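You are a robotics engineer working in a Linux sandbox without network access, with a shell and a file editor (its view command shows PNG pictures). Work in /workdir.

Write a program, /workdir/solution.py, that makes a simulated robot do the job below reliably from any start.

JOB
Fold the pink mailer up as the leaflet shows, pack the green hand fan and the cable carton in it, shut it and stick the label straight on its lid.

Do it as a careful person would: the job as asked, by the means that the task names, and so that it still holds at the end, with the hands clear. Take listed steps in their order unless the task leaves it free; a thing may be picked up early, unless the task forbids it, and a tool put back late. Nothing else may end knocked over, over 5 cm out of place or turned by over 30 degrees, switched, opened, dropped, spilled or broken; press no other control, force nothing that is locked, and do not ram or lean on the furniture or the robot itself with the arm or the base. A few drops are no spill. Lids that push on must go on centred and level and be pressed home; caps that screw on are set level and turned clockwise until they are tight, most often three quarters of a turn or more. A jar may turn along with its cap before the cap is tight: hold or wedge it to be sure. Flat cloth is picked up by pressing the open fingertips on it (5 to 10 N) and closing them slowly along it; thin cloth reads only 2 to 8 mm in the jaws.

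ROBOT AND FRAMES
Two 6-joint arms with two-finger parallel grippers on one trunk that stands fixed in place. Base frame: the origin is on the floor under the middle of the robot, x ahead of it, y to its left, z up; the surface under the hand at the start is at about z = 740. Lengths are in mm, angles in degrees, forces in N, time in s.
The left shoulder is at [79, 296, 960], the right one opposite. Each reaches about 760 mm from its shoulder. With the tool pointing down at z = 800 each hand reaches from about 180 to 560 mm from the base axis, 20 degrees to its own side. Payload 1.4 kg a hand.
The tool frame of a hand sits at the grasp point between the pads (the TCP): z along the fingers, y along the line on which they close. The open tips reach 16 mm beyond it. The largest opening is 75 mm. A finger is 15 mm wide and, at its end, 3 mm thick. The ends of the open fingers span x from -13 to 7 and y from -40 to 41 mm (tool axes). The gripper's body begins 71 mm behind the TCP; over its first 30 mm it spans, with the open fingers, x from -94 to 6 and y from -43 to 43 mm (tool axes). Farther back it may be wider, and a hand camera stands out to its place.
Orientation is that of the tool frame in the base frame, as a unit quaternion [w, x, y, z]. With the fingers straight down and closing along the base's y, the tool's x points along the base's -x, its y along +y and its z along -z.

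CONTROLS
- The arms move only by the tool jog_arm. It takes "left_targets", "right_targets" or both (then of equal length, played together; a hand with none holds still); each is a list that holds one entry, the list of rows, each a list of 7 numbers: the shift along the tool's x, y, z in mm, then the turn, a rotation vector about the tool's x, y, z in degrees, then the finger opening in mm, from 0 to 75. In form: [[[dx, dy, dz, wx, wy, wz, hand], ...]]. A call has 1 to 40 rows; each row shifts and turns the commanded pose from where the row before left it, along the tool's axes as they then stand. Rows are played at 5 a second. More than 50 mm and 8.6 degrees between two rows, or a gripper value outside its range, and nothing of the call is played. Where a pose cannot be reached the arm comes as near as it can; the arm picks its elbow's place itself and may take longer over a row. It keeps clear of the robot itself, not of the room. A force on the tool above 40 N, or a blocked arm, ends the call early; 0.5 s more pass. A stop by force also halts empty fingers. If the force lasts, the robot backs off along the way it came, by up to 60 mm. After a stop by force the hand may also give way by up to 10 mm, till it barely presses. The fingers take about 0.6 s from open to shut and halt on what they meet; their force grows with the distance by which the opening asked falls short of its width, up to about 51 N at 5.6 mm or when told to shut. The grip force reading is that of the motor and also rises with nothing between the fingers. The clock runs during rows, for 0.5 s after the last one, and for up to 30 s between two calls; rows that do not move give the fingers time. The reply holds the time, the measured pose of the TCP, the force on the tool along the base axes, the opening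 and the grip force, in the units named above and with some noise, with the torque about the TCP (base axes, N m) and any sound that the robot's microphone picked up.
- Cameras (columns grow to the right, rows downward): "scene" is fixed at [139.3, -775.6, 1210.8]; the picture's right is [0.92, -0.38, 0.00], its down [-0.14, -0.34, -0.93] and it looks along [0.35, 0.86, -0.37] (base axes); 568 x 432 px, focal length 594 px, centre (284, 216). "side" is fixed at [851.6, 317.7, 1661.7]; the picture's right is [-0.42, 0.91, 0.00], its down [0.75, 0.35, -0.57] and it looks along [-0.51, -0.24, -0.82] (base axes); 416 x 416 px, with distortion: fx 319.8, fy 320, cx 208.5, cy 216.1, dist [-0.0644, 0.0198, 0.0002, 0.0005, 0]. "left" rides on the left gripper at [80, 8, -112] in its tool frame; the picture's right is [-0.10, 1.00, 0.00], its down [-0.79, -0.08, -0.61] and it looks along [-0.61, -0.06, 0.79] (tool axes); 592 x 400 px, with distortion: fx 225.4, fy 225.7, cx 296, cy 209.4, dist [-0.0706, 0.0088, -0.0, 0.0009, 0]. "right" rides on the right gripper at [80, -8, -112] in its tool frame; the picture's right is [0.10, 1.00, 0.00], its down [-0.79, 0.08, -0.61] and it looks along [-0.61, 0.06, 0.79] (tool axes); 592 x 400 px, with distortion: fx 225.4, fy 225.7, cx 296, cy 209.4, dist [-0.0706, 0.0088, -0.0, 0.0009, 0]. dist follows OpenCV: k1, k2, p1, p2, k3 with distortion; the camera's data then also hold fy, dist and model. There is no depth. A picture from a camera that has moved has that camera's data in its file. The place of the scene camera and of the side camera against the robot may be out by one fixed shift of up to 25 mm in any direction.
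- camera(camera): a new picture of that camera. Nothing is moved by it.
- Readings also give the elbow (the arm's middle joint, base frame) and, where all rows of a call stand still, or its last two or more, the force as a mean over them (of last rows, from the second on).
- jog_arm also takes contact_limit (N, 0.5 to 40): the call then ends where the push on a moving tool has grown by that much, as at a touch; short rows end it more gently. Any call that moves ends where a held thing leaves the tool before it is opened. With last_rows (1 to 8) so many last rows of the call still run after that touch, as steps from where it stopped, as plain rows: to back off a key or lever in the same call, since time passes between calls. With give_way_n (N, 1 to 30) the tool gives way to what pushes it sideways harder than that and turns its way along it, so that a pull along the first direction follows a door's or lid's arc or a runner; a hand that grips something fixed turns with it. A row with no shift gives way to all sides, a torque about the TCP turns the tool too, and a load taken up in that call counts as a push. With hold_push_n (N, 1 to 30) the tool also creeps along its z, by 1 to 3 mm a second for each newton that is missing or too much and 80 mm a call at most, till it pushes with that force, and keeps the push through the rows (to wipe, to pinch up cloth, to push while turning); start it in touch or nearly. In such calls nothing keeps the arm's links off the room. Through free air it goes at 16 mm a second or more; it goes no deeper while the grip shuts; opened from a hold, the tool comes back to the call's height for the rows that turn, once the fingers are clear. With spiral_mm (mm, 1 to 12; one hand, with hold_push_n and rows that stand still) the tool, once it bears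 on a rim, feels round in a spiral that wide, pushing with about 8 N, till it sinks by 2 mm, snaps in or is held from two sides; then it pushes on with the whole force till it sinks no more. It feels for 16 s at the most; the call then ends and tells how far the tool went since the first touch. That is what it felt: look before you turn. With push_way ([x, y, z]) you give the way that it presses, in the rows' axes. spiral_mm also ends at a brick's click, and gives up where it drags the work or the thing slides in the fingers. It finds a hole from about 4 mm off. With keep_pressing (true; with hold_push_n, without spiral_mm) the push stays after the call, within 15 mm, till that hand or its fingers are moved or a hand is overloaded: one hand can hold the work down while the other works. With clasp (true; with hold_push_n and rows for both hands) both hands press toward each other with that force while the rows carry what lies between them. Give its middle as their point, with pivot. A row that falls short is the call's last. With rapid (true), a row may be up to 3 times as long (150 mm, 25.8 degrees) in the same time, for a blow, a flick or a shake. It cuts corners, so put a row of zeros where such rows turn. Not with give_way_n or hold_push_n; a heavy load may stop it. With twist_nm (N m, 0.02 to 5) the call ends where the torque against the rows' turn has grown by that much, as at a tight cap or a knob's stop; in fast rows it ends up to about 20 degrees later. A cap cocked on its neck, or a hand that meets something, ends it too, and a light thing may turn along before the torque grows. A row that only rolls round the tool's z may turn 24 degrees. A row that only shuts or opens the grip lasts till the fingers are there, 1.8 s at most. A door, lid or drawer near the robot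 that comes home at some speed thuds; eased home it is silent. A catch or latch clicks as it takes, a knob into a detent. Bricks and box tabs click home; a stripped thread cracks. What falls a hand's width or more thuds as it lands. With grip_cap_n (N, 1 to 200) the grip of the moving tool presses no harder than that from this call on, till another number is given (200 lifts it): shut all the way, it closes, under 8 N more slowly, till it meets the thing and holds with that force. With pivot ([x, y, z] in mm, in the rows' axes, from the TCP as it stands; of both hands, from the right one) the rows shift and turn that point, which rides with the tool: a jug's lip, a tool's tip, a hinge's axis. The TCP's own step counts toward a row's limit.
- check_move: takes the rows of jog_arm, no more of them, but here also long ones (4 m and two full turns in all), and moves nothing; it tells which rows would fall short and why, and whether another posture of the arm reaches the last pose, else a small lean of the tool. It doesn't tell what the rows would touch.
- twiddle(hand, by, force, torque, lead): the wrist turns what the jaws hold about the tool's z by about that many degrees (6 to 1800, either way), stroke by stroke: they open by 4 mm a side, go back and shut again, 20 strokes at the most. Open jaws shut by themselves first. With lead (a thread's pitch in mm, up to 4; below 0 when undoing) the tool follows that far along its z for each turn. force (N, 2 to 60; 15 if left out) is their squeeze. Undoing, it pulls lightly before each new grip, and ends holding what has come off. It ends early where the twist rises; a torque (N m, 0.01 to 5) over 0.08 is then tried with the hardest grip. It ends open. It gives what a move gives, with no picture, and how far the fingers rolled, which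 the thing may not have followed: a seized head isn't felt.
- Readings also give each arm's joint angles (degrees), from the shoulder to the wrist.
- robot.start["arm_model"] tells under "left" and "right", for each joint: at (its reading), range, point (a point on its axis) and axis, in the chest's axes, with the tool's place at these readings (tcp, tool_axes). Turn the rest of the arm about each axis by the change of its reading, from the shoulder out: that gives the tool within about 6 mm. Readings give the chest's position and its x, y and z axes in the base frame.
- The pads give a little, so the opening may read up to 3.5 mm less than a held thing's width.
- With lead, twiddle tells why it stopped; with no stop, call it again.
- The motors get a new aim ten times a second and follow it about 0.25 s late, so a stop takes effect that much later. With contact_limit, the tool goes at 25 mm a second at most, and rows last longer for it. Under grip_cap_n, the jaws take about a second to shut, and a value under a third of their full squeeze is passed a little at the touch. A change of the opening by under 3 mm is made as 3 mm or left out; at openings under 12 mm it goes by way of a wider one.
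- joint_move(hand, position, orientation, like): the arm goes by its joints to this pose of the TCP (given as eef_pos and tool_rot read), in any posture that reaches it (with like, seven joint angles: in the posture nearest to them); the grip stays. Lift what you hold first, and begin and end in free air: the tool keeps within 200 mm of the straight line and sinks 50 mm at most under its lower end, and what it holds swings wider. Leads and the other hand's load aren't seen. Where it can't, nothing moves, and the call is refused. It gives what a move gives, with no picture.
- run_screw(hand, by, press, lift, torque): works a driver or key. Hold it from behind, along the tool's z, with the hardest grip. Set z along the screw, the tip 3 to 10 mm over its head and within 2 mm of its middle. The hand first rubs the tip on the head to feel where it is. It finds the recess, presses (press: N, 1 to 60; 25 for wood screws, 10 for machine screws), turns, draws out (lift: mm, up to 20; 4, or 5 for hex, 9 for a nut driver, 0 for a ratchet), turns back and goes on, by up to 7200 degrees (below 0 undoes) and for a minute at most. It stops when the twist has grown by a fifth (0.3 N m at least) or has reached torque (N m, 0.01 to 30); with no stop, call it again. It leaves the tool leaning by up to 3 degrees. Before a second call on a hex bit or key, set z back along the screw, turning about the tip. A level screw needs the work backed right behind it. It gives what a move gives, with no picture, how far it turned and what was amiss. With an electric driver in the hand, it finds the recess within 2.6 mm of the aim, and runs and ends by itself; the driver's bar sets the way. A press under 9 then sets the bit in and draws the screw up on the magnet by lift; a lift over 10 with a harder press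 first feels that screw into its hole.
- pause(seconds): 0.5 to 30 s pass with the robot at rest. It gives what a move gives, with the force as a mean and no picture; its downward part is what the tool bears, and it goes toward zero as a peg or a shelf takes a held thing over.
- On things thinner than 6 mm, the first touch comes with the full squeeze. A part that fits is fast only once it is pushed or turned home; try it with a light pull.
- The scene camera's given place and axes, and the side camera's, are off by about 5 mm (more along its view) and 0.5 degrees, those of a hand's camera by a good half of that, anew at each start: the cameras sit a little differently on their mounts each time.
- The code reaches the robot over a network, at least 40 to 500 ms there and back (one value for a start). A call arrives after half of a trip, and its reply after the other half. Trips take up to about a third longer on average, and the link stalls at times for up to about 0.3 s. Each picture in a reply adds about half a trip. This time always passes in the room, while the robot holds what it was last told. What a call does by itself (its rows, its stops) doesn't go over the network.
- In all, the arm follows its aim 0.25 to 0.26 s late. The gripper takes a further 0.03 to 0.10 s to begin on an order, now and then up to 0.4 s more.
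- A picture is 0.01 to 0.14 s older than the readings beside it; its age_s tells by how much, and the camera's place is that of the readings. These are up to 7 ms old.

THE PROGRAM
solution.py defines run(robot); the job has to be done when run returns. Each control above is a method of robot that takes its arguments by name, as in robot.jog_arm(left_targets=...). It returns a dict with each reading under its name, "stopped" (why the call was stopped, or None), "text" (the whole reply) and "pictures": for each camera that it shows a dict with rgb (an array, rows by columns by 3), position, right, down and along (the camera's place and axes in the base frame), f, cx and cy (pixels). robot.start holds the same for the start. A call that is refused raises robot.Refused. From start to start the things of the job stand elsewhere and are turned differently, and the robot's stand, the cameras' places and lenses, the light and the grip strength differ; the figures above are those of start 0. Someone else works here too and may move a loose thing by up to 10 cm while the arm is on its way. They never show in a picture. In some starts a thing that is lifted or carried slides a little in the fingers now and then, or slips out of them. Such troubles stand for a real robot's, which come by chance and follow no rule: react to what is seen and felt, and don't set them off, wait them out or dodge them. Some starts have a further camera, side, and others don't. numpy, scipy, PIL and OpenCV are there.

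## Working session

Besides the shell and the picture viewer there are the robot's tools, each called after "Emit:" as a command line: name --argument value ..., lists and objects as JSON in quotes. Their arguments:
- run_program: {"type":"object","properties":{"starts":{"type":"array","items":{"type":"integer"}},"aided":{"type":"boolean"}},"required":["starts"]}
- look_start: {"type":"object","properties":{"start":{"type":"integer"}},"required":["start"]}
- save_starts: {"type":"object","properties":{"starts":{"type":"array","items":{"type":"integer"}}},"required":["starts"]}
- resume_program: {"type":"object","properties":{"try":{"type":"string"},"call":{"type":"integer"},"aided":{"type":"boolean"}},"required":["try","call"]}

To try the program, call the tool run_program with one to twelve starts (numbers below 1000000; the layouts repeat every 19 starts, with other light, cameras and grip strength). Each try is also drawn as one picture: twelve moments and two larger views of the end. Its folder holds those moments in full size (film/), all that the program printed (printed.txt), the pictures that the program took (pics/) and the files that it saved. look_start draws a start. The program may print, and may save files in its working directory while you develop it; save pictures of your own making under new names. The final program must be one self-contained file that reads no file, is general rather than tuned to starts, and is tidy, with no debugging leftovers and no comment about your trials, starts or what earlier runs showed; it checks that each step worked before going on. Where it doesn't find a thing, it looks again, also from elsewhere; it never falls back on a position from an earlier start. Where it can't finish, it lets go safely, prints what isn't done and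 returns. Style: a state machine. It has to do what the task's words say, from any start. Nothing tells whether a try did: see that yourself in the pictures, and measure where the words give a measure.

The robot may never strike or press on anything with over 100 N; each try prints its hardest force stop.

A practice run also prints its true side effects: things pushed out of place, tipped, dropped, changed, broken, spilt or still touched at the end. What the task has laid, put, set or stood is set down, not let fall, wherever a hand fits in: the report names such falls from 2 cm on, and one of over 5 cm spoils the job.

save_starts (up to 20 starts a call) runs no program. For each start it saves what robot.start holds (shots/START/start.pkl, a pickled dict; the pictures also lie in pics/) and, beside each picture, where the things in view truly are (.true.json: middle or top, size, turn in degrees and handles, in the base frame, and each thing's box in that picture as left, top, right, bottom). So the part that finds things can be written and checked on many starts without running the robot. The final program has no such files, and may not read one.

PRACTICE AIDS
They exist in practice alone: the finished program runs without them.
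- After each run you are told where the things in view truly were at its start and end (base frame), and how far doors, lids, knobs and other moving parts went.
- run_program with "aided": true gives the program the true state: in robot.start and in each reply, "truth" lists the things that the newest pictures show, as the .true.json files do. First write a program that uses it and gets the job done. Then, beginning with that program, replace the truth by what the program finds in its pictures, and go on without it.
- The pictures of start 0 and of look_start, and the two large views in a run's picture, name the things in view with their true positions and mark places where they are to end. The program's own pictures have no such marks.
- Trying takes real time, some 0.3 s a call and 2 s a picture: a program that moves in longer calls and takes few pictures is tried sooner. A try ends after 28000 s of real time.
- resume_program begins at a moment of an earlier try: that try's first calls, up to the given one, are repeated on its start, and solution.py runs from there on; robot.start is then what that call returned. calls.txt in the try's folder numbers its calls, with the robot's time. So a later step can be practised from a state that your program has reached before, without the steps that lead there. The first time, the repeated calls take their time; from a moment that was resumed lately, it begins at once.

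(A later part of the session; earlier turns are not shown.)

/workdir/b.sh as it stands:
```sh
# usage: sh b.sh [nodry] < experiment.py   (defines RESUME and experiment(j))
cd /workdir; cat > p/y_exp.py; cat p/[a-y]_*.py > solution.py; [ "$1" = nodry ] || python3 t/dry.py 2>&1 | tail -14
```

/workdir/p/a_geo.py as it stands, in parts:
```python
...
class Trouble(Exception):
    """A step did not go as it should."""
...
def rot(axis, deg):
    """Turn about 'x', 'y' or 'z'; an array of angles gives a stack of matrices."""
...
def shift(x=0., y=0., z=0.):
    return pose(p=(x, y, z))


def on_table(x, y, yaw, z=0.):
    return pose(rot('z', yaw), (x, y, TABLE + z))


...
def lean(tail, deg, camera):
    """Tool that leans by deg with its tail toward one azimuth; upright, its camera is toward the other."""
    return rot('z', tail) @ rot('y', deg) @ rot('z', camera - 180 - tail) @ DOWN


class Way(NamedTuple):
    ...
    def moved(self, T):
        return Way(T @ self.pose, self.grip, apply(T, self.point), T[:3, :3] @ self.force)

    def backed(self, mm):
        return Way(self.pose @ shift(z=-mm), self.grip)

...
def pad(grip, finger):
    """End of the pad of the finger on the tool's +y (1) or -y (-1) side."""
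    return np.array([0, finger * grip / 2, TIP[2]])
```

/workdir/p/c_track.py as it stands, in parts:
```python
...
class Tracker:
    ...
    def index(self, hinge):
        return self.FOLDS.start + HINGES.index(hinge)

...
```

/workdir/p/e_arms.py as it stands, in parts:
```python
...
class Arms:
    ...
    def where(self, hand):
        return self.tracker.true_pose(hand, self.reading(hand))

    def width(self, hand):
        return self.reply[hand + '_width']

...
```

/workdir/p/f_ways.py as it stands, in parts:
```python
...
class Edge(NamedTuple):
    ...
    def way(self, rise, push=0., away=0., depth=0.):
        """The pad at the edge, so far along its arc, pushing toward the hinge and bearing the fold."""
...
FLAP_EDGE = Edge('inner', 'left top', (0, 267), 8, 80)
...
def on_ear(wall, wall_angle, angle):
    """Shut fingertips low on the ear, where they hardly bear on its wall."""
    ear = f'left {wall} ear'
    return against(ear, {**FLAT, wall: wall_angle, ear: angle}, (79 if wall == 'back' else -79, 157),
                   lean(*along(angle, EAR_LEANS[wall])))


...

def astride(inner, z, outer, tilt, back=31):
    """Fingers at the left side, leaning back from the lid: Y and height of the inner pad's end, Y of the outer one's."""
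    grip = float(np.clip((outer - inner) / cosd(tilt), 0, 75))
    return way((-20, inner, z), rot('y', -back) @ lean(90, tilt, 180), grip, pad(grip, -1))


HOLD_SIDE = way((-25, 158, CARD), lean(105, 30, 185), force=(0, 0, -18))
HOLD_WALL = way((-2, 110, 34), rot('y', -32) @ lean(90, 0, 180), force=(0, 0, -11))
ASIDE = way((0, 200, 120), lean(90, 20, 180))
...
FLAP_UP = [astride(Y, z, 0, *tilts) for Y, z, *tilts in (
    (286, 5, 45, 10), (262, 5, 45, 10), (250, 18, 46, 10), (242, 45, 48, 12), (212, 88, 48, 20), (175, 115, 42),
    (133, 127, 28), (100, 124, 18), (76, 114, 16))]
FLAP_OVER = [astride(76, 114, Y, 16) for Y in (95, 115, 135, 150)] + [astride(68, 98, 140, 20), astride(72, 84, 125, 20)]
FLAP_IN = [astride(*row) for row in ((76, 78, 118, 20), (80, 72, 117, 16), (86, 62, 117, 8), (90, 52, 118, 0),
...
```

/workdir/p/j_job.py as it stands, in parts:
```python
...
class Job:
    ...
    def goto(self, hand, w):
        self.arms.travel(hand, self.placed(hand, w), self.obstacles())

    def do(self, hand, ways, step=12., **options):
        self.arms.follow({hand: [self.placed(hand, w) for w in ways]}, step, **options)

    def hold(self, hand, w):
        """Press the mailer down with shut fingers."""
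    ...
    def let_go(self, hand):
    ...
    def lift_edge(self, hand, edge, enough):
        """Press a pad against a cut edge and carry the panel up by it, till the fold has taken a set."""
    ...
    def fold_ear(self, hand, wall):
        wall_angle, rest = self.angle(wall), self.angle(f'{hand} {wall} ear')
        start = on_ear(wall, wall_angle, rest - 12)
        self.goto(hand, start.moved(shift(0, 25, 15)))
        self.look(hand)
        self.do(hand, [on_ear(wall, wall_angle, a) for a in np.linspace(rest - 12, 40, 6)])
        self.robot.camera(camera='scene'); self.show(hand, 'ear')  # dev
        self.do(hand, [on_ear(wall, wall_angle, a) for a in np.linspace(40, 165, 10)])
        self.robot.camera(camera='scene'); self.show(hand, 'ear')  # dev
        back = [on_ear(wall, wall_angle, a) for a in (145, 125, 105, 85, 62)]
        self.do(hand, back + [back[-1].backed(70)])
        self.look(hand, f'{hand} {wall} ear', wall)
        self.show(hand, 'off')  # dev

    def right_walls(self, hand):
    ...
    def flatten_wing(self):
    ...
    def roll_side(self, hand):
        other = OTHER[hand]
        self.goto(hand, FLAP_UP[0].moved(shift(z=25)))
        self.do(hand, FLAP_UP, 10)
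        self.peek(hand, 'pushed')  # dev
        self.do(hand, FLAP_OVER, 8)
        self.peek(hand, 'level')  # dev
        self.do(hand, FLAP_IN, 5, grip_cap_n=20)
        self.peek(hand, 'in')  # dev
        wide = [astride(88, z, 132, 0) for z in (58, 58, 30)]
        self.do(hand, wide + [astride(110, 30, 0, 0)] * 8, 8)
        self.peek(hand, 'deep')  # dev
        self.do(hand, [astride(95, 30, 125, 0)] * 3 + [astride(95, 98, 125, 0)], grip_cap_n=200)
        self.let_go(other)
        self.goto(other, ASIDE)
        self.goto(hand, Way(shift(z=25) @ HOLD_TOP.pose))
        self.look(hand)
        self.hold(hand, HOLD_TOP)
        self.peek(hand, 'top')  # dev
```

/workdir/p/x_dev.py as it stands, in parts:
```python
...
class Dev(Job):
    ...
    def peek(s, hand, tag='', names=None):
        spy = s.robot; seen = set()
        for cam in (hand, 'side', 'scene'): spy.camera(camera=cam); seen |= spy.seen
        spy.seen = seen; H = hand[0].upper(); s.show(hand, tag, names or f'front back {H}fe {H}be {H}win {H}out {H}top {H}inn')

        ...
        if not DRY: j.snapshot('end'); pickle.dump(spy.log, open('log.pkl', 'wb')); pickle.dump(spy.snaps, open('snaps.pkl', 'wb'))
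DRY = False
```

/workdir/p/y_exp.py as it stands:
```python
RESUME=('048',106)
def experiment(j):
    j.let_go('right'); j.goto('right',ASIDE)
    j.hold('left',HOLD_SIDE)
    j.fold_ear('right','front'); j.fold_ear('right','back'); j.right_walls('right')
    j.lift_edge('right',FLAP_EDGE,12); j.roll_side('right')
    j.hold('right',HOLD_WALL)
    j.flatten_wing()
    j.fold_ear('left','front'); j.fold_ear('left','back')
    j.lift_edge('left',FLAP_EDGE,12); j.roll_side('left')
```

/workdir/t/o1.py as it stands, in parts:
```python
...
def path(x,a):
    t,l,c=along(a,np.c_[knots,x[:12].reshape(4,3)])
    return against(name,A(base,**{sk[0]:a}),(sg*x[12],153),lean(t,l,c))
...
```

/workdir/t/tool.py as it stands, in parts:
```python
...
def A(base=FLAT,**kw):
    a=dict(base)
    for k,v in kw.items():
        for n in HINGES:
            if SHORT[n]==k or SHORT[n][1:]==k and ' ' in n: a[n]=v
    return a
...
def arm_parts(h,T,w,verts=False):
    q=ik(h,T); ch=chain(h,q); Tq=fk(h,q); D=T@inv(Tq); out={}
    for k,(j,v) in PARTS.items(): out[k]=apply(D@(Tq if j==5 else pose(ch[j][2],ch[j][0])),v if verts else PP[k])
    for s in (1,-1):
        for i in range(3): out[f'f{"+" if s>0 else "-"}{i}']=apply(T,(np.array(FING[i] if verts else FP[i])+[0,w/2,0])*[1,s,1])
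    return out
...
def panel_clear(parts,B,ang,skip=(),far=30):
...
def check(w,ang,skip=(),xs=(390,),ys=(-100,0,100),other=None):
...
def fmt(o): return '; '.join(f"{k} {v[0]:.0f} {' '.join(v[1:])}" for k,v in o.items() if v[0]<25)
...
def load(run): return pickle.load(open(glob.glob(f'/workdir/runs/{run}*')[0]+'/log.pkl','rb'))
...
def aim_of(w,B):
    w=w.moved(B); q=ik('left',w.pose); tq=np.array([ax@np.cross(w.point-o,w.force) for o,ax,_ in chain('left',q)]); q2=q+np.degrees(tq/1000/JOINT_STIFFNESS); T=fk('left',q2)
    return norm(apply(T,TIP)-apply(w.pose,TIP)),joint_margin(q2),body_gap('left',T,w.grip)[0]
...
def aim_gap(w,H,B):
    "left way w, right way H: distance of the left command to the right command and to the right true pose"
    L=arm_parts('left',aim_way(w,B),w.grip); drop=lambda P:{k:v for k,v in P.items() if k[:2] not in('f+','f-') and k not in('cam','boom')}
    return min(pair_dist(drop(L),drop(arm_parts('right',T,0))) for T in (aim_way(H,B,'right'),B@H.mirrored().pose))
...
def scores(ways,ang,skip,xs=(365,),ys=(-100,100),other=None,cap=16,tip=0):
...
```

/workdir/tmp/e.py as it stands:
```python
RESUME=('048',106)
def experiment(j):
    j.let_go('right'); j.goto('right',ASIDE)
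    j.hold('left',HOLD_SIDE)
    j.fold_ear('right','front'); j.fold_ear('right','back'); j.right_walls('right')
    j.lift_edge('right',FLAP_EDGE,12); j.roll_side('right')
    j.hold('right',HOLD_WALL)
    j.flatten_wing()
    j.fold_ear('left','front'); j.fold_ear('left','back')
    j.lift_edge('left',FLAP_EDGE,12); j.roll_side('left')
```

View /workdir/tmp/a.png

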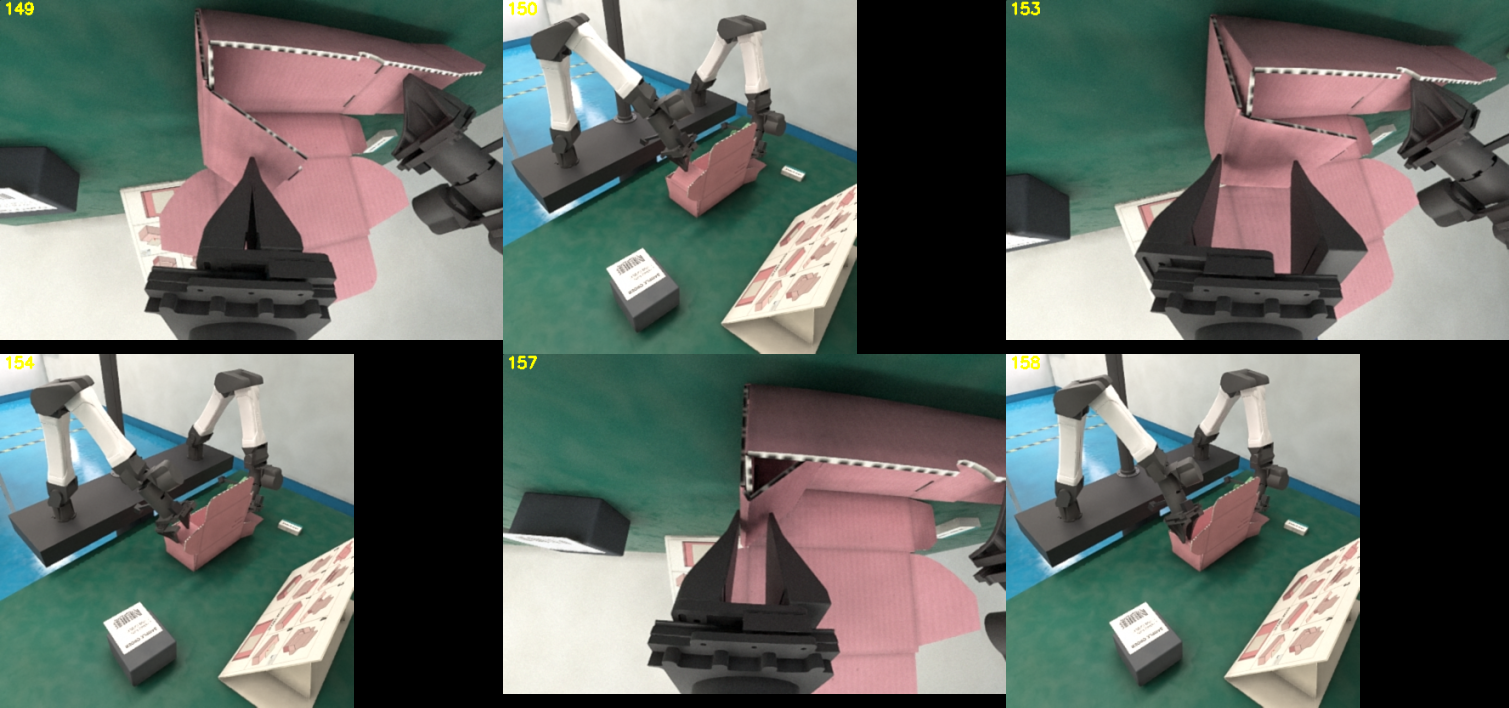

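```bash
cd /workdir
python3 - <<'E'
s=open('p/f_ways.py').read()
s=s.replace("def astride(inner, z, outer, tilt, back=31):","def astride(inner, z, outer, tilt=0, back=31, down=0.):")
s=s.replace("return way((-20, inner, z), rot('y', -back) @ lean(90, tilt, 180), grip, pad(grip, -1))","return way((-8, inner, z), rot('y', -back) @ lean(90, tilt, 180), grip, pad(grip, -1), (0, 0, -down))")
a=s.index('FLAP_OVER = ')
s=s[:a]+'''FLAP_OVER = [astride(76, 114, Y, 16) for Y in (95, 115, 135, 148)] + [
    astride(Y, z, outer, tilt, down=2) for Y, z, outer, tilt in ((60, 104, 133, 14), (51, 90, 124, 10), (48, 77, 121, 5))]
FLAP_IN = [astride(Y, z, outer, down=down) for Y, z, outer, down in (
    (49, 62, 120, 2.5), (55, 48, 119, 2.5), (65, 36, 119, 2.5), (78, 28, 118, 2), (92, 25, 118, 2), (106, 25, 114, 3))]
'''
open('p/f_ways.py','w').write(s)
s=open('p/j_job.py').read()
s=s.replace('''        back = [on_ear(wall, wall_angle, a) for a in (145, 125, 105, 85, 62)]
        self.do(hand, back + [back[-1].backed(70)])
''','''        back = [on_ear(wall, wall_angle, a) for a in np.linspace(145, 96 if wall == 'back' else 70, 4)]
        self.do(hand, back + [back[-1].moved(shift(z=75))])
''')
a=s.index("        self.do(hand, FLAP_IN, 5"); b=s.index("        self.let_go(other)\n        self.goto(other, ASIDE)")
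s=s[:a]+'''        self.do(hand, FLAP_IN[:2], 5, grip_cap_n=20)
        self.peek(hand, 'in')  # dev
        self.do(hand, FLAP_IN[2:4], 5)
        self.peek(hand, 'in')  # dev
        self.do(hand, FLAP_IN[4:] + [astride(110, 25, 0, down=6)] * 6, 5)
        self.peek(hand, 'deep')  # dev
        self.do(hand, [astride(95, 27, 125)] * 3 + [astride(95, 98, 125)], grip_cap_n=200)
'''+s[b:]
open('p/j_job.py','w').write(s)
E
cat > t/o9.py <<'E'
from tool import *
ang=A(front=86,back=88,fe=88,be=88,Lout=90,Ltop=90,Linn=90)
for w in FLAP_UP[4:]+FLAP_OVER[3:]+FLAP_IN: print(w.point,round(w.grip),fmt(check(w,ang,('Linn','Ltop','Lout','Lfe','Lbe'),xs=(365,))))
E
(cd t; python3 o9.py)
sh b.sh <<'E'
RESUME=('064',146)
def experiment(j):
    j.roll_side('right')
    j.hold('right',HOLD_WALL)
    j.flatten_wing()
    j.fold_ear('left','front'); j.fold_ear('left','back')
    j.lift_edge('left',FLAP_EDGE,12); j.roll_side('left')
E
```

```text
[ -8. 212.  88.] 0 
[ -8. 175. 115.] 0 
[ -8. 133. 127.] 0 
[ -8. 100. 124.] 0 
[ -8.  76. 114.] 0 
[ -8.  76. 114.] 75 
[ -8.  60. 104.] 75 card 24 f+2 Lwin
[-8. 51. 90.] 74 card 21 f+2 Lwin
[-8. 48. 77.] 73 card 23 f+2 Lwin
[-8. 49. 62.] 71 
[-8. 55. 48.] 64 
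[-8. 65. 36.] 54 card 17 rail Ltop
[-8. 78. 28.] 40 card 9 rail Ltop
[-8. 92. 25.] 26 card 6 rail Ltop
[ -8. 106.  25.] 8 card 6 rail Ltop
dry done, t=144
'let_go' table -5 l f+1
```

```bash
cd /workdir; sed -i 's/(78, 28, 118, 2), (92, 25, 118, 2), (106, 25, 114, 3)/(78, 30, 118, 2), (92, 28, 118, 2), (106, 28, 114, 3)/' p/f_ways.py; sed -i 's/astride(110, 25, 0, down=6)/astride(110, 29, 0, down=5)/' p/j_job.py; cp p/y_exp.py tmp/e.py; sh b.sh nodry < tmp/e.py
```

```text
(no output)
```

Emit:
resume_program --try "runs/064_start2" --call 146 --aided true

```text
start 2: the program ran to its end; ended at 403 s after 34 calls; force stops 0; side effects: mb is still touched; picture: runs/065_start2/film.png
truly, at the start (base frame, mm): pink mailer middle [318.0, -10.0, 741.0], turned -92.0 degrees; green hand fan middle [248.0, 391.0, 761.0], turned -166.0 degrees; pink mailer inside top [322.0, -10.0, 743.0], turned -92.0 degrees; cable carton middle [532.0, 304.0, 749.0], turned -173.0 degrees; label middle [503.0, -377.0, 815.0], turned -97.0 degrees; pink mailer left inner wall middle [325.0, 222.0, 741.0], turned to 0.0 degrees (shut 90.0, open 0.0); pink mailer left wall top middle [324.0, 182.0, 741.0], turned to 0.0 degrees (shut 90.0, open 0.0); pink mailer left outer wall middle [322.0, 141.0, 741.0], turned to 0.0 degrees (shut 90.0, open 0.0); pink mailer left back ear middle [420.0, 125.0, 741.0], turned to 0.0 degrees (shut 90.0, open 0.0); pink mailer right front ear middle [216.0, -144.0, 741.0], turned to -0.0 degrees (shut 90.0, open 0.0); pink mailer right outer wall middle [313.0, -160.0, 741.0], turned to -0.0 degrees (shut 90.0, open 0.0); pink mailer left front ear middle [224.0, 131.0, 741.0], turned to -0.0 degrees (shut 90.0,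 open 0.0); pink mailer front wall middle [219.0, -7.0, 741.0], turned to 0.0 degrees (shut 90.0, open 0.0); pink mailer right wall top middle [312.0, -201.0, 741.0], turned to 0.0 degrees (shut 90.0, open 0.0); pink mailer right back ear middle [412.0, -150.0, 741.0], turned to 0.0 degrees (shut 90.0, open 0.0); pink mailer right inner wall middle [311.0, -242.0, 741.0], turned to 0.0 degrees (shut 90.0, open 0.0)
truly, at the end (base frame, mm): pink mailer middle [346.0, -145.0, 741.0], turned 49.0 degrees; green hand fan middle [248.0, 391.0, 761.0], turned -166.0 degrees; pink mailer inside top [343.0, -143.0, 743.0], turned 49.0 degrees; cable carton middle [532.0, 304.0, 749.0], turned -173.0 degrees; label middle [503.0, -377.0, 815.0], turned -97.0 degrees; pink mailer right back ear middle [388.0, -31.0, 783.0], turned to 80.6 degrees (shut 90.0, open 0.0); pink mailer right front ear middle [436.0, -98.0, 777.0], turned to 124.3 degrees (shut 90.0, open 0.0); pink mailer right outer wall middle [444.0, -31.0, 750.0], turned to 12.6 degrees (shut 90.0, open 0.0); pink mailer right inner wall middle [460.0, -13.0, 795.0], turned to 72.8 degrees (shut 90.0, open 0.0); pink mailer right wall top middle [469.0, -2.0, 760.0], turned to 32.0 degrees (shut 90.0, open 0.0); pink mailer back wall middle [293.0, -100.0, 778.0], turned to 77.1 degrees (shut 90.0, open 0.0); pink mailer front wall middle [392.0, -184.0, 779.0], turned to 92.6 degrees (shut 90.0, open 0.0); pink mailer right lid wing middle [361.0, 14.0, 873.0], turned to 0.1 degrees (shut 90.0, open 0.0); pink mailer lid middle [276.0, -85.0, 873.0], turned to -0.7 degrees (shut 90.0, open 0.0); pink mailer tuck flap middle [260.0, -71.0, 964.0], turned to 0.0 degrees (shut 90.0, open 0.0); pink mailer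 left back ear middle [198.0, -197.0, 775.0], turned to -20.6 degrees (shut 90.0, open 0.0)
truly, parts that move: pink mailer left inner wall turns from 90 (shut) to 0 (open) degrees: 0 at the start, 0 to 2.5 on the way, 2.5 at the end; pink mailer left wall top turns from 90 (shut) to 0 (open) degrees: 0 at the start, 0 to 5.4 on the way, 3.1 at the end; pink mailer left outer wall turns from 90 (shut) to 0 (open) degrees: 0 at the start, 0 to 6.4 on the way, 6.1 at the end; pink mailer left back ear turns from 90 (shut) to 0 (open) degrees: 0 at the start, -20.6 to 0 on the way, -20.6 at the end; pink mailer right front ear turns from 90 (shut) to 0 (open) degrees: -0 at the start, -7.4 to 152.6 on the way, 124.3 at the end; pink mailer right outer wall turns from 90 (shut) to 0 (open) degrees: -0 at the start, -0.1 to 90.4 on the way, 12.6 at the end; pink mailer left front ear turns from 90 (shut) to 0 (open) degrees: -0 at the start, -7.4 to -0 on the way, -7.4 at the end; pink mailer front wall turns from 90 (shut) to 0 (open) degrees: 0 at the start, 0 to 92.6 on the way, 92.6 at the end
#151 pushed r[ -8 -80 113] e[ 0 -4 -1] F[ 0 -3  1] w0 front=86? back=88? Rfe=93 Rbe=90 Rwin=0 Rout=90 Rtop=32 Rinn=15 box[375, 16, 742, -1, 0]
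#155 level r[ -7 -88  74] e[7 4 7] F[1 0 3] w75 front=86? back=88? Rfe=98 Rbe=91 Rwin=0 Rout=90 Rtop=56 Rinn=40 box[375, 16, 741, -1, 0]
#159 in r[ -9 -85  50] e[ 8 11 10] F[0 0 2] w64 front=73 back=84 Rfe=91 Rbe=89 Rwin=0? Rout=89 Rtop=44 Rinn=79 box[375, 16, 741, -1, 0]
#163 in r[ -8 -92  40] e[ 7 12 16] F[0 2 8] w47 front=74 back=84 Rfe=89 Rbe=90 Rwin=0? Rout=89 Rtop=30 Rinn=108 box[375, 16, 741, -1, 0]
#167 deep r[ -9 -95  39] e[17 28 24] F[-4  0 11] w42 front=75 back=84 Rfe=89 Rbe=90 Rwin=0 Rout=89 Rtop=30 Rinn=110 box[375, 16, 741, -1, 0]
#174 hold r[-44 -90  49] e[ 37 -15  27] F[ 6  0 10] w8  box[330, -165, 750, 145, 8]
#177 top r[-44 -90  49] e[ 37 -15  27] F[ 6  0 10] w8 front=82 back=83 Rfe=90 Rbe=90 Rwin=0 Rout=90 Rtop=58 Rinn=121 box[329, -165, 750, 145, 8]
#180 hold r[-24 -93  17] e[33 -4 23] F[2 2 5] w0  box[346, -145, 741, 139, 0]
TROUBLE 180 the left arm cannot reach that far ['experiment', 'flatten_wing', 'goto', 'travel']
== end @180 t=403 front=93 back=77 Lfe=-7? Lbe=-21 Lwin=23? Lout=6? Ltop=3? Rfe=124 Rbe=81 Rout=13 Rtop=32 Rinn=73 box[346, -145, 741, 139, 0]
```

```bash
cd /workdir; sed -i "s/for cam in (hand, 'side', 'scene'): spy.camera/for cam in (hand, OTHER[hand], 'side', 'scene')[:2 if QUICK else 4]: spy.camera/; s/^DRY = False/DRY = QUICK = False/" p/x_dev.py
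python3 - <<'E'
s=open('/workdir/p/j_job.py').read()
s=s.replace("        self.do(hand, [astride(95, 27, 125)]","        if self.arms.width(hand) > 16:\n            raise Trouble('the side wall is jammed')\n        self.do(hand, [astride(95, 27, 125)]")
open('/workdir/p/j_job.py','w').write(s)
E
sh b.sh nodry <<'E'
RESUME=('064',120)
def experiment(j):
    j.fold_ear('right','back'); j.right_walls('right')
    j.lift_edge('right',FLAP_EDGE,12); j.roll_side('right')
    j.hold('right',HOLD_WALL)
    j.flatten_wing()
    j.fold_ear('left','front'); j.fold_ear('left','back')
    j.lift_edge('left',FLAP_EDGE,12); j.roll_side('left')
E
cat > t/o9.py <<'E'
from tool import *
drivers=FLAP_UP[5:]+FLAP_OVER[3::1]+FLAP_IN[::2]
ang=A(front=89,back=89,fe=88,be=88,Lout=90,Ltop=90,Linn=90)
cand=list(itertools.product((50,65,80),(50,),(0,10,20,30),(-8,0,8),(90,-90)))
W=[way((-61.5,Y,z),rot('y',-b)@lean(90,t,c),force=(0,0,-8)) for Y,z,t,b,c in cand]
s=scores(W,ang,('front',),xs=(370,),ys=(-80,80),cap=30)
ok=np.where(s>0)[0]; print(len(ok)); s=s[ok]; W=[W[i] for i in ok]; cand=[cand[i] for i in ok]; s0=s.copy()
for d in drivers: s=np.minimum(s,scores(W,ang,('front',),xs=(370,),ys=(-80,80),other=d,cap=30))
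for i in np.argsort(-s)[:6]:
    H=W[i]; print(cand[i],'%.0f %.0f'%(s0[i],s[i]),fmt(check(H,ang,('front',),xs=(370,))),'|',min(aim_gap(d,H,on_table(370,y,0)) for d in drivers for y in (-80,80)),np.round(aim_of(H,on_table(370,0,0))))
E
(cd t; python3 o9.py)
```

```text
27
(50, 50, 30, 0, 90) 22 19 card 25 yawm tuck | (np.float64(39.72075796597136), 'yawm', 'yawm') [34. 46. 98.]
(65, 50, 30, 8, 90) 15 15 card 15 f+1 Linn | (np.float64(50.856539852250116), 'yawm', 'yawm') [40. 37. 84.]
(50, 50, 30, 8, 90) 27 14  | (np.float64(32.44022848041633), 'yawm', 'yawm') [41. 39. 84.]
(65, 50, 30, 0, 90) 14 14 card 14 f+1 Linn | (np.float64(51.81438901593908), 'yawm', 'rail') [33. 44. 98.]
(80, 50, 20, 8, 90) 7 7 card 8 f+1 Linn | (np.float64(28.841822716899056), 'yawm', 'yawm') [33. 42. 86.]
(80, 50, 20, 0, 90) 6 6 card 7 f+1 Linn | (np.float64(35.772692875983736), 'yawm', 'yawm') [ 26.  50. 101.]
```

Emit:
resume_program --try "runs/064_start2" --call 120 --aided true

```text
start 2: the program ran to its end; ended at 369 s after 50 calls; force stops 0; side effects: mb right side is still touched; mb right inner is still touched; mb left side is still touched; picture: runs/066_start2/film.png
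truly, at the start (base frame, mm): pink mailer middle [318.0, -10.0, 741.0], turned -92.0 degrees; green hand fan middle [248.0, 391.0, 761.0], turned -166.0 degrees; pink mailer inside top [322.0, -10.0, 743.0], turned -92.0 degrees; cable carton middle [532.0, 304.0, 749.0], turned -173.0 degrees; label middle [503.0, -377.0, 815.0], turned -97.0 degrees; pink mailer left inner wall middle [325.0, 222.0, 741.0], turned to 0.0 degrees (shut 90.0, open 0.0); pink mailer left wall top middle [324.0, 182.0, 741.0], turned to 0.0 degrees (shut 90.0, open 0.0); pink mailer left outer wall middle [322.0, 141.0, 741.0], turned to 0.0 degrees (shut 90.0, open 0.0); pink mailer left back ear middle [420.0, 125.0, 741.0], turned to 0.0 degrees (shut 90.0, open 0.0); pink mailer right front ear middle [216.0, -144.0, 741.0], turned to -0.0 degrees (shut 90.0, open 0.0); pink mailer right outer wall middle [313.0, -160.0, 741.0], turned to -0.0 degrees (shut 90.0, open 0.0); pink mailer left front ear middle [224.0, 131.0, 741.0], turned to -0.0 degrees (shut 90.0, open 0.0); pink mailer front wall middle [219.0, -7.0, 741.0], turned to 0.0 degrees (shut 90.0, open 0.0); pink mailer right wall top middle [312.0, -201.0, 741.0], turned to 0.0 degrees (shut 90.0, open 0.0); pink mailer right back ear middle [412.0, -150.0, 741.0], turned to 0.0 degrees (shut 90.0, open 0.0); pink mailer right inner wall middle [311.0, -242.0, 741.0], turned to 0.0 degrees (shut 90.0, open 0.0)
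truly, at the end (base frame, mm): pink mailer middle [375.0, 16.0, 741.0], turned -91.0 degrees; green hand fan middle [248.0, 391.0, 761.0], turned -166.0 degrees; pink mailer inside top [379.0, 16.0, 743.0], turned -91.0 degrees; cable carton middle [532.0, 304.0, 749.0], turned -173.0 degrees; label middle [503.0, -377.0, 815.0], turned -97.0 degrees; pink mailer right inner wall middle [374.0, -72.0, 793.0], turned to 111.1 degrees (shut 90.0, open 0.0); pink mailer right outer wall middle [373.0, -97.0, 779.0], turned to 89.4 degrees (shut 90.0, open 0.0); pink mailer right wall top middle [373.0, -96.0, 820.0], turned to 32.5 degrees (shut 90.0, open 0.0); pink mailer left outer wall middle [377.0, 167.0, 741.0], turned to -0.1 degrees (shut 90.0, open 0.0); pink mailer right front ear middle [330.0, -93.0, 783.0], turned to 89.4 degrees (shut 90.0, open 0.0); pink mailer left wall top middle [378.0, 208.0, 741.0], turned to 0.6 degrees (shut 90.0, open 0.0); pink mailer right back ear middle [411.0, -94.0, 780.0], turned to 89.5 degrees (shut 90.0, open 0.0); pink mailer left front ear middle [303.0, 155.0, 776.0], turned to -6.8 degrees (shut 90.0, open 0.0); pink mailer left inner wall middle [378.0, 248.0, 742.0], turned to 0.0 degrees (shut 90.0, open 0.0); pink mailer left back ear middle [450.0, 152.0, 777.0], turned to -16.5 degrees (shut 90.0, open 0.0); pink mailer front wall middle [304.0, 17.0, 778.0], turned to 75.7 degrees (shut 90.0, open 0.0)
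truly, parts that move: pink mailer left inner wall turns from 90 (shut) to 0 (open) degrees: 0 at the start, 0 to 0 on the way, 0 at the end; pink mailer left wall top turns from 90 (shut) to 0 (open) degrees: 0 at the start, 0 to 0.6 on the way, 0.6 at the end; pink mailer left outer wall turns from 90 (shut) to 0 (open) degrees: 0 at the start, -0.1 to 0 on the way, -0.1 at the end; pink mailer left back ear turns from 90 (shut) to 0 (open) degrees: 0 at the start, -16.6 to 0 on the way, -16.5 at the end; pink mailer right front ear turns from 90 (shut) to 0 (open) degrees: -0 at the start, -7.4 to 152.6 on the way, 89.4 at the end; pink mailer right outer wall turns from 90 (shut) to 0 (open) degrees: -0 at the start, -0.1 to 90.5 on the way, 89.4 at the end; pink mailer left front ear turns from 90 (shut) to 0 (open) degrees: -0 at the start, -7.4 to -0 on the way, -6.8 at the end; pink mailer front wall turns from 90 (shut) to 0 (open) degrees: 0 at the start, 0 to 85.7 on the way, 75.7 at the end
#124 ear r[  47 -153   20] e[ 7 -2 -2] F[-1 -1  2] w0 front=78? back=84? Lfe=-7? Lbe=-17 Lwin=22 Rfe=80 Rbe=32 box[375, 16, 742, -1, 0]
#126 ear r[ 42 -71  21] e[-3 -5  0] F[-2 -2  0] w0 front=78 back=75 Lfe=-7? Lbe=-16 Lwin=22? Rfe=81 Rbe=155 box[375, 16, 742, -1, 0]
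#128 off r[  15 -111   99] e[-2  1 -1] F[ 3  0 -2] w0 front=78? back=75 Lfe=-7? Lbe=-16 Lwin=22? Rfe=54 Rbe=81 box[375, 16, 742, -1, 0]
#131 righted r[-81  49  88] e[ 0 -1 -3] F[ 0 -1 -1] w41 front=86 back=75 Lfe=-7 Lbe=-16 Lwin=22 Rfe=54 Rbe=81 box[375, 16, 742, -1, 0]
#136 righted r[ 112 -183  156] e[-3  2  0] F[-2  0 -1] w0 front=86 back=87 Lfe=-7? Lbe=-16 Lwin=22 Rfe=54? Rbe=81 box[375, 16, 742, -1, 0]
#142 lifted r[  -1 -209   67] e[ -1 -15  -5] F[ 0 -3  1] w50 front=86? back=87? Lfe=-7? Lbe=-16 Lwin=22 Rfe=54 Rbe=81 Rtop=36 Rinn=18 box[375, 16, 741, -1, 0]
#144 off 28 r[  -2 -250   59] e[-3  3 -3] F[ 2  0 -2] w50 front=86? back=87? Lfe=-7 Lbe=-16 Lwin=22 Rfe=54 Rbe=81 Rtop=15 Rinn=6 box[375, 16, 742, -1, 0]
#150 pushed r[ -8 -80 113] e[ 0 -4 -1] F[-3 -4  2] w0 front=86? back=87? Rfe=93 Rbe=90 Rwin=0 Rout=90 Rtop=32 Rinn=14 box[375, 16, 742, -1, 0]
#155 level r[ -7 -89  75] e[7 3 8] F[-1 -2  2] w75 front=86? back=87? Rfe=98 Rbe=92 Rwin=0 Rout=90 Rtop=58 Rinn=38 box[375, 16, 741, -1, 0]
#160 in r[ -9 -85  50] e[ 8 10 10] F[ 0 -1  4] w64 front=74 back=87? Rfe=91 Rbe=89 Rwin=0? Rout=89 Rtop=45 Rinn=78 box[375, 16, 741, -1, 0]
#165 in r[ -7 -93  42] e[ 8 11 18] F[-5 -1  8] w45 front=75 back=87? Rfe=89 Rbe=90 Rwin=0? Rout=89 Rtop=32 Rinn=108 box[375, 16, 741, -1, 0]
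#170 deep r[ -8 -97  41] e[18 26 26] F[-4 -1 12] w38 front=76 back=87? Rfe=89 Rbe=90 Rwin=0? Rout=89 Rtop=32 Rinn=111 box[375, 16, 741, -1, 0]
TROUBLE 170 the side wall is jammed ['experiment', 'roll_side']
== end @170 t=367 front=76 back=87? Lfe=-7 Lbe=-16 Lwin=22? Rfe=89 Rbe=90 Rout=89 Rtop=32 Rinn=111 box[375, 16, 741, -1, 0]
```

```bash
cd /workdir; python3 - <<'E'
import sys; sys.path.insert(0,'t')
from tool import *
for l in load('066'):
    t=[x for x in l['r'].get('truth',[]) if 'right front ear' in x['name']]
    if t and l['n'] in (131,136,144,147,148,150,153,155,160): print(l['n'],t[0]['centre'],t[0]['now'])
for dz in (0,15,25):
  print(dz,[(a,round(panel_clear(arm_parts('left',on_table(370,0,0)@shift(z=dz)@on_ear('back',76,a).pose,0),on_table(370,0,0),A(front=78,back=76,Lfe=80,Lbe=a),('Lbe',))[0])) for a in (150,135,120,105,90,75,60)])
E
```

```text
131 [331.0, -109.0, 779.0] 54.2
144 [331.0, -109.0, 779.0] 54.3
147 [328.0, -92.0, 784.0] 92.8
148 [328.0, -92.0, 784.0] 92.8
150 [328.0, -92.0, 784.0] 92.8
153 [328.0, -89.0, 784.0] 98.4
155 [328.0, -89.0, 784.0] 98.3
160 [328.0, -92.0, 784.0] 91.1
0 [(150, 3), (135, 0), (120, 0), (105, 0), (90, 9), (75, 23), (60, 22)]
15 [(150, 9), (135, 0), (120, 5), (105, 0), (90, 13), (75, 29), (60, 29)]
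25 [(150, 14), (135, 9), (120, 13), (105, 6), (90, 16), (75, 30), (60, 29)]
```

```bash
cd /workdir; python3 - <<'E'
s=open('/workdir/p/j_job.py').read()
s=s.replace('''        back = [on_ear(wall, wall_angle, a) for a in np.linspace(145, 96 if wall == 'back' else 70, 4)]
        self.do(hand, back + [back[-1].moved(shift(z=75))])
''','''        back = [on_ear(wall, wall_angle, a).moved(shift(z=30 * (wall == 'back'))) for a in (145, 125, 105, 85, 62)]
        self.do(hand, back + [back[-1].backed(50)])
''')
open('/workdir/p/j_job.py','w').write(s)
E
cp p/y_exp.py tmp/e.py; sh b.sh nodry < tmp/e.py
```

```text
(no output)
```

Emit:
resume_program --try "runs/064_start2" --call 120 --aided true

```text
start 2: the program ran to its end; ended at 514 s after 138 calls; force stops 0; side effects: mb left roll is still touched; picture: runs/067_start2/film.png
truly, at the start (base frame, mm): pink mailer middle [318.0, -10.0, 741.0], turned -92.0 degrees; green hand fan middle [248.0, 391.0, 761.0], turned -166.0 degrees; pink mailer inside top [322.0, -10.0, 743.0], turned -92.0 degrees; cable carton middle [532.0, 304.0, 749.0], turned -173.0 degrees; label middle [503.0, -377.0, 815.0], turned -97.0 degrees; pink mailer left inner wall middle [325.0, 222.0, 741.0], turned to 0.0 degrees (shut 90.0, open 0.0); pink mailer left wall top middle [324.0, 182.0, 741.0], turned to 0.0 degrees (shut 90.0, open 0.0); pink mailer left outer wall middle [322.0, 141.0, 741.0], turned to 0.0 degrees (shut 90.0, open 0.0); pink mailer left back ear middle [420.0, 125.0, 741.0], turned to 0.0 degrees (shut 90.0, open 0.0); pink mailer right front ear middle [216.0, -144.0, 741.0], turned to -0.0 degrees (shut 90.0, open 0.0); pink mailer right outer wall middle [313.0, -160.0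, 741.0], turned to -0.0 degrees (shut 90.0, open 0.0); pink mailer left front ear middle [224.0, 131.0, 741.0], turned to -0.0 degrees (shut 90.0, open 0.0); pink mailer front wall middle [219.0, -7.0, 741.0], turned to 0.0 degrees (shut 90.0, open 0.0); pink mailer right wall top middle [312.0, -201.0, 741.0], turned to 0.0 degrees (shut 90.0, open 0.0); pink mailer right back ear middle [412.0, -150.0, 741.0], turned to 0.0 degrees (shut 90.0, open 0.0); pink mailer right inner wall middle [311.0, -242.0, 741.0], turned to 0.0 degrees (shut 90.0, open 0.0)
truly, at the end (base frame, mm): pink mailer middle [374.0, 16.0, 742.0], turned -90.0 degrees; green hand fan middle [248.0, 391.0, 761.0], turned -166.0 degrees; pink mailer inside top [378.0, 16.0, 743.0], turned -90.0 degrees; cable carton middle [532.0, 304.0, 749.0], turned -173.0 degrees; label middle [503.0, -377.0, 815.0], turned -97.0 degrees; pink mailer left wall top middle [375.0, 126.0, 818.0], turned to 70.1 degrees (shut 90.0, open 0.0); pink mailer left inner wall middle [375.0, 121.0, 782.0], turned to 106.7 degrees (shut 90.0, open 0.0); pink mailer left outer wall middle [375.0, 129.0, 779.0], turned to 89.7 degrees (shut 90.0, open 0.0); pink mailer left front ear middle [338.0, 126.0, 780.0], turned to 89.5 degrees (shut 90.0, open 0.0); pink mailer left back ear middle [413.0, 126.0, 780.0], turned to 89.5 degrees (shut 90.0, open 0.0); pink mailer left lid wing middle [452.0, 146.0, 875.0], turned to -1.7 degrees (shut 90.0, open 0.0); pink mailer right lid wing middle [449.0, -115.0, 876.0], turned to 0.1 degrees (shut 90.0, open 0.0); pink mailer right wall top middle [373.0, -94.0, 819.0], turned to 69.4 degrees (shut 90.0, open 0.0); pink mailer right outer wall middle [373.0, -98.0, 780.0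], turned to 89.9 degrees (shut 90.0, open 0.0); pink mailer right inner wall middle [373.0, -90.0, 783.0], turned to 109.3 degrees (shut 90.0, open 0.0); pink mailer front wall middle [309.0, 16.0, 779.0], turned to 84.4 degrees (shut 90.0, open 0.0)
truly, parts that move: pink mailer left inner wall turns from 90 (shut) to 0 (open) degrees: 0 at the start, 0 to 110.6 on the way, 106.7 at the end; pink mailer left wall top turns from 90 (shut) to 0 (open) degrees: 0 at the start, 0 to 90.2 on the way, 70.1 at the end; pink mailer left outer wall turns from 90 (shut) to 0 (open) degrees: 0 at the start, 0 to 90.3 on the way, 89.7 at the end; pink mailer left back ear turns from 90 (shut) to 0 (open) degrees: 0 at the start, -16.6 to 156.6 on the way, 89.5 at the end; pink mailer right front ear turns from 90 (shut) to 0 (open) degrees: -0 at the start, -0 to 90 on the way, 89.6 at the end; pink mailer right outer wall turns from 90 (shut) to 0 (open) degrees: -0 at the start, -0 to 90.3 on the way, 89.9 at the end; pink mailer left front ear turns from 90 (shut) to 0 (open) degrees: -0 at the start, -7.3 to 155.5 on the way, 89.5 at the end; pink mailer front wall turns from 90 (shut) to 0 (open) degrees: 0 at the start, 0 to 85.7 on the way, 84.4 at the end
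0 141] e[-5  1 -3] F[-2  0  0] w0 back=83 lid=-2 Lwin=-12 box[375, 18, 741, -1, 0]
#195 off l[ 28 144 145] e[ 1  0 -1] F[-3  0 -1] w0 front=84 back=83 Lfe=-7 Lbe=-16 Rfe=90 Rbe=90 Rout=90 Rtop=70 Rinn=110 box[375, 18, 741, -1, 0]
#199 ear l[-47 149  20] e[-10   0  -2] F[-2  1  0] w0 front=84 back=83? Lfe=27 Lbe=-16 Rfe=90 Rbe=90 Rout=90 Rtop=70 Rinn=110 box[375, 18, 742, -1, 0]
#201 ear l[-35  68  22] e[7 1 1] F[0 1 2] w0 front=84 back=83 Lfe=156 Lbe=-16 Rfe=90 Rbe=90 Rout=90 Rtop=70 Rinn=110 box[375, 18, 741, -1, 0]
#203 off l[-43 166  57] e[-3  0 -3] F[ 2  1 -3] w0 front=84 back=83? Lfe=82 Lbe=-16? Rfe=90 Rbe=90 Rout=90 Rtop=70 Rinn=110 box[375, 18, 741, -1, 0]
#207 ear l[ 48 153  18] e[ 8  1 -4] F[ 4  2 -2] w0 front=84? back=83? Lfe=82 Lbe=30 Rfe=90 Rbe=90 Rout=90 Rtop=70 Rinn=110 box[375, 18, 741, -1, 0]
#209 ear l[42 72 19] e[-4  5 -2] F[-2  2  1] w0 front=84 back=83 Lfe=121 Lbe=156 Rfe=90 Rbe=90 Rout=90 Rtop=70 Rinn=110 box[375, 18, 741, -1, 0]
#213 off l[ 10 172  83] e[ 0  0 -3] F[1 0 0] w0 front=84? back=83? Lfe=82 Lbe=83 Rfe=90 Rbe=90 Rout=90 Rtop=70 Rinn=110 box[375, 18, 741, -1, 0]
#219 lifted l[ -1 211  67] e[ 0 16 -4] F[0 3 1] w50 front=84 back=83? Lfe=82 Lbe=83 Lout=3 Ltop=32 Linn=16 Rfe=90 Rbe=90 Rout=90 Rtop=70 Rinn=110 box[374, 16, 741, 0, 0]
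#221 off 20 l[ -2 252  58] e[-3 -1 -4] F[1 0 0] w50 front=84 back=83 Lfe=82? Lbe=83? Ltop=12 Linn=3 Rfe=90 Rbe=90 Rout=90 Rtop=70 Rinn=110 box[374, 16, 741, 0, 0]
#227 pushed l[ -6  83 113] e[ 2  7 -1] F[1 2 1] w0 front=84? back=83? Lfe=90 Lbe=90 Lwin=-2 Lout=90 Ltop=30 Linn=12 box[374, 16, 741, 0, 0]
#232 level l[-5 91 74] e[9 0 7] F[0 1 2] w75 front=84 back=83? Lfe=90 Lbe=90 Lwin=-2 Lout=90 Ltop=79 Linn=17 box[374, 16, 741, 0, 0]
#237 in l[-8 87 48] e[ 9 -8  8] F[-1  0  3] w64 front=84 back=84 Lfe=90 Lbe=90 Lwin=-2? Lout=90 Ltop=89 Linn=35 box[374, 16, 741, 0, 0]
#242 in l[-9 93 31] e[  7 -10   6] F[ 2 -2  0] w40 front=84 back=84? Lfe=90 Lbe=90 Lwin=-2? Lout=90 Ltop=90 Linn=58 box[374, 16, 741, 0, 0]
#247 deep l[-11 106  25] e[ 16 -16  10] F[-1  1  1] w16 front=84 back=84? Lfe=90 Lbe=90 Lwin=-2? Lout=90 Ltop=70 Linn=110 box[374, 16, 741, 0, 0]
#254 hold l[ -9 108  77] e[ 43 -20  35] F[ 0 -2 18] w0  box[374, 16, 742, 0, 0]
#258 top l[ -9 108  77] e[ 43 -20  35] F[ 0 -2 18] w0 front=84 back=84? Lfe=90 Lbe=90 Lwin=-2 Lout=90 Ltop=70 Linn=107 box[374, 16, 742, 0, 0]
== end @258 t=512 front=84 back=84? Lfe=90 Lbe=90 Lout=90 Ltop=70 Linn=107 Rfe=90 Rbe=90? Rout=90 Rtop=69 Rinn=109 box[374, 16, 742, 0, 0]
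```

```bash
cd /workdir; head -22 runs/067_start2/printed.txt | cut -c1-175; grep -c click runs/067_start2/printed.txt; python3 t/lg.py 067 "243,246,255,258" pic 2 1.1
```

```text
#124 ear r[  46 -152   20] e[ 6 -1 -2] F[ 3 -1  0] w0 front=78? back=84? Lfe=-7 Lbe=-17 Lwin=22? Rfe=80 Rbe=31 box[375, 16, 742, -1, 0]
#126 ear r[ 41 -69  20] e[-4 -2 -1] F[-2 -3  0] w0 front=79 back=75 Lfe=-7 Lbe=-16 Lwin=22? Rfe=81 Rbe=155 box[375, 16, 742, -1, 0]
#130 off r[   9 -171   84] e[ 0  1 -2] F[ 1  0 -1] w0 front=79? back=75? Lfe=-7 Lbe=-16 Lwin=22? Rfe=80 Rbe=82 box[375, 16, 742, -1, 0]
#133 righted r[-82  49  87] e[ 0 -1 -4] F[ 0 -1 -1] w41 front=86 back=74 Lfe=-7 Lbe=-16 Lwin=22 Rfe=80 Rbe=82 box[375, 16, 742, -1, 0]
#138 righted r[ 112 -182  156] e[-3  3  0] F[-2  0 -1] w0 front=86 back=87 Lfe=-7 Lbe=-16 Lwin=22 Rfe=80? Rbe=82 box[375, 16, 742, -1, 0]
#144 lifted r[   0 -208   67] e[  0 -14  -4] F[ 0 -3  2] w50 front=86? back=87? Lfe=-7 Lbe=-16 Lwin=22 Rfe=80 Rbe=82 Rtop=34 Rinn=21 box[375, 16, 741, -1, 0]
#146 off 28 r[  -3 -250   59] e[-3  3 -2] F[ 0  0 -1] w50 front=86? back=87? Lfe=-7 Lbe=-16 Lwin=22 Rfe=80 Rbe=82 Rtop=14 Rinn=7 box[375, 16, 742, -1, 0]
#152 pushed r[ -8 -81 113] e[ 0 -5 -1] F[ 0 -2  1] w0 front=86? back=87? Rfe=90 Rbe=90 Rwin=0 Rout=90 Rtop=30 Rinn=16 box[375, 16, 742, -1, 0]
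#157 level r[ -8 -89  73] e[6 3 7] F[-1 -2  3] w75 front=83 back=87? Rfe=90 Rbe=90 Rwin=0 Rout=90 Rtop=67 Rinn=30 box[375, 16, 742, -1, 0]
#162 in r[-11 -86  49] e[6 9 9] F[2 1 3] w64 front=84 back=84 Rfe=90 Rbe=90 Rwin=0? Rout=90 Rtop=79 Rinn=44 box[375, 16, 742, -1, 0]
#167 in r[-12 -95  31] e[ 3 10  7] F[-1 -1  3] w40 front=84 back=84 Rfe=90 Rbe=90 Rwin=0? Rout=90 Rtop=88 Rinn=59 box[375, 16, 741, -1, 0]
#172 deep r[ -13 -108   27] e[13 15 11] F[1 1 2] w12 front=84 back=84? Rfe=90 Rbe=90 Rwin=0 Rout=90 Rtop=71 Rinn=110 box[375, 16, 741, -1, 0]
#179 hold r[ -15 -108   76] e[38 22 38] F[ 1 -1 18] w0  box[375, 16, 741, -1, 0]
#183 top r[ -15 -108   76] e[38 22 38] F[ 1 -1 18] w0 front=84 back=84? Rfe=90 Rbe=90 Rwin=0 Rout=90 Rtop=70 Rinn=109 box[375, 16, 741, -1, 0]
#186 hold r[  -8 -107   35] e[35 31 30] F[-2 -2 11] w9  box[375, 18, 741, -1, 0]
#193 flat l[ 85 150 141] e[-5  1 -3] F[-2  0  0] w0 back=83 lid=-2 Lwin=-12 box[375, 18, 741, -1, 0]
#195 off l[ 28 144 145] e[ 1  0 -1] F[-3  0 -1] w0 front=84 back=83 Lfe=-7 Lbe=-16 Rfe=90 Rbe=90 Rout=90 Rtop=70 Rinn=110 box[375, 18, 741, -1, 0]
#199 ear l[-47 149  20] e[-10   0  -2] F[-2  1  0] w0 front=84 back=83? Lfe=27 Lbe=-16 Rfe=90 Rbe=90 Rout=90 Rtop=70 Rinn=110 box[375, 18, 742, -1, 0]
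#201 ear l[-35  68  22] e[7 1 1] F[0 1 2] w0 front=84 back=83 Lfe=156 Lbe=-16 Rfe=90 Rbe=90 Rout=90 Rtop=70 Rinn=110 box[375, 18, 741, -1, 0]
#203 off l[-43 166  57] e[-3  0 -3] F[ 2  1 -3] w0 front=84 back=83? Lfe=82 Lbe=-16? Rfe=90 Rbe=90 Rout=90 Rtop=70 Rinn=110 box[375, 18, 741, -1, 0]
#207 ear l[ 48 153  18] e[ 8  1 -4] F[ 4  2 -2] w0 front=84? back=83? Lfe=82 Lbe=30 Rfe=90 Rbe=90 Rout=90 Rtop=70 Rinn=110 box[375, 18, 741, -1, 0]
#209 ear l[42 72 19] e[-4  5 -2] F[-2  2  1] w0 front=84 back=83 Lfe=121 Lbe=156 Rfe=90 Rbe=90 Rout=90 Rtop=70 Rinn=110 box[375, 18, 741, -1, 0]
0
```

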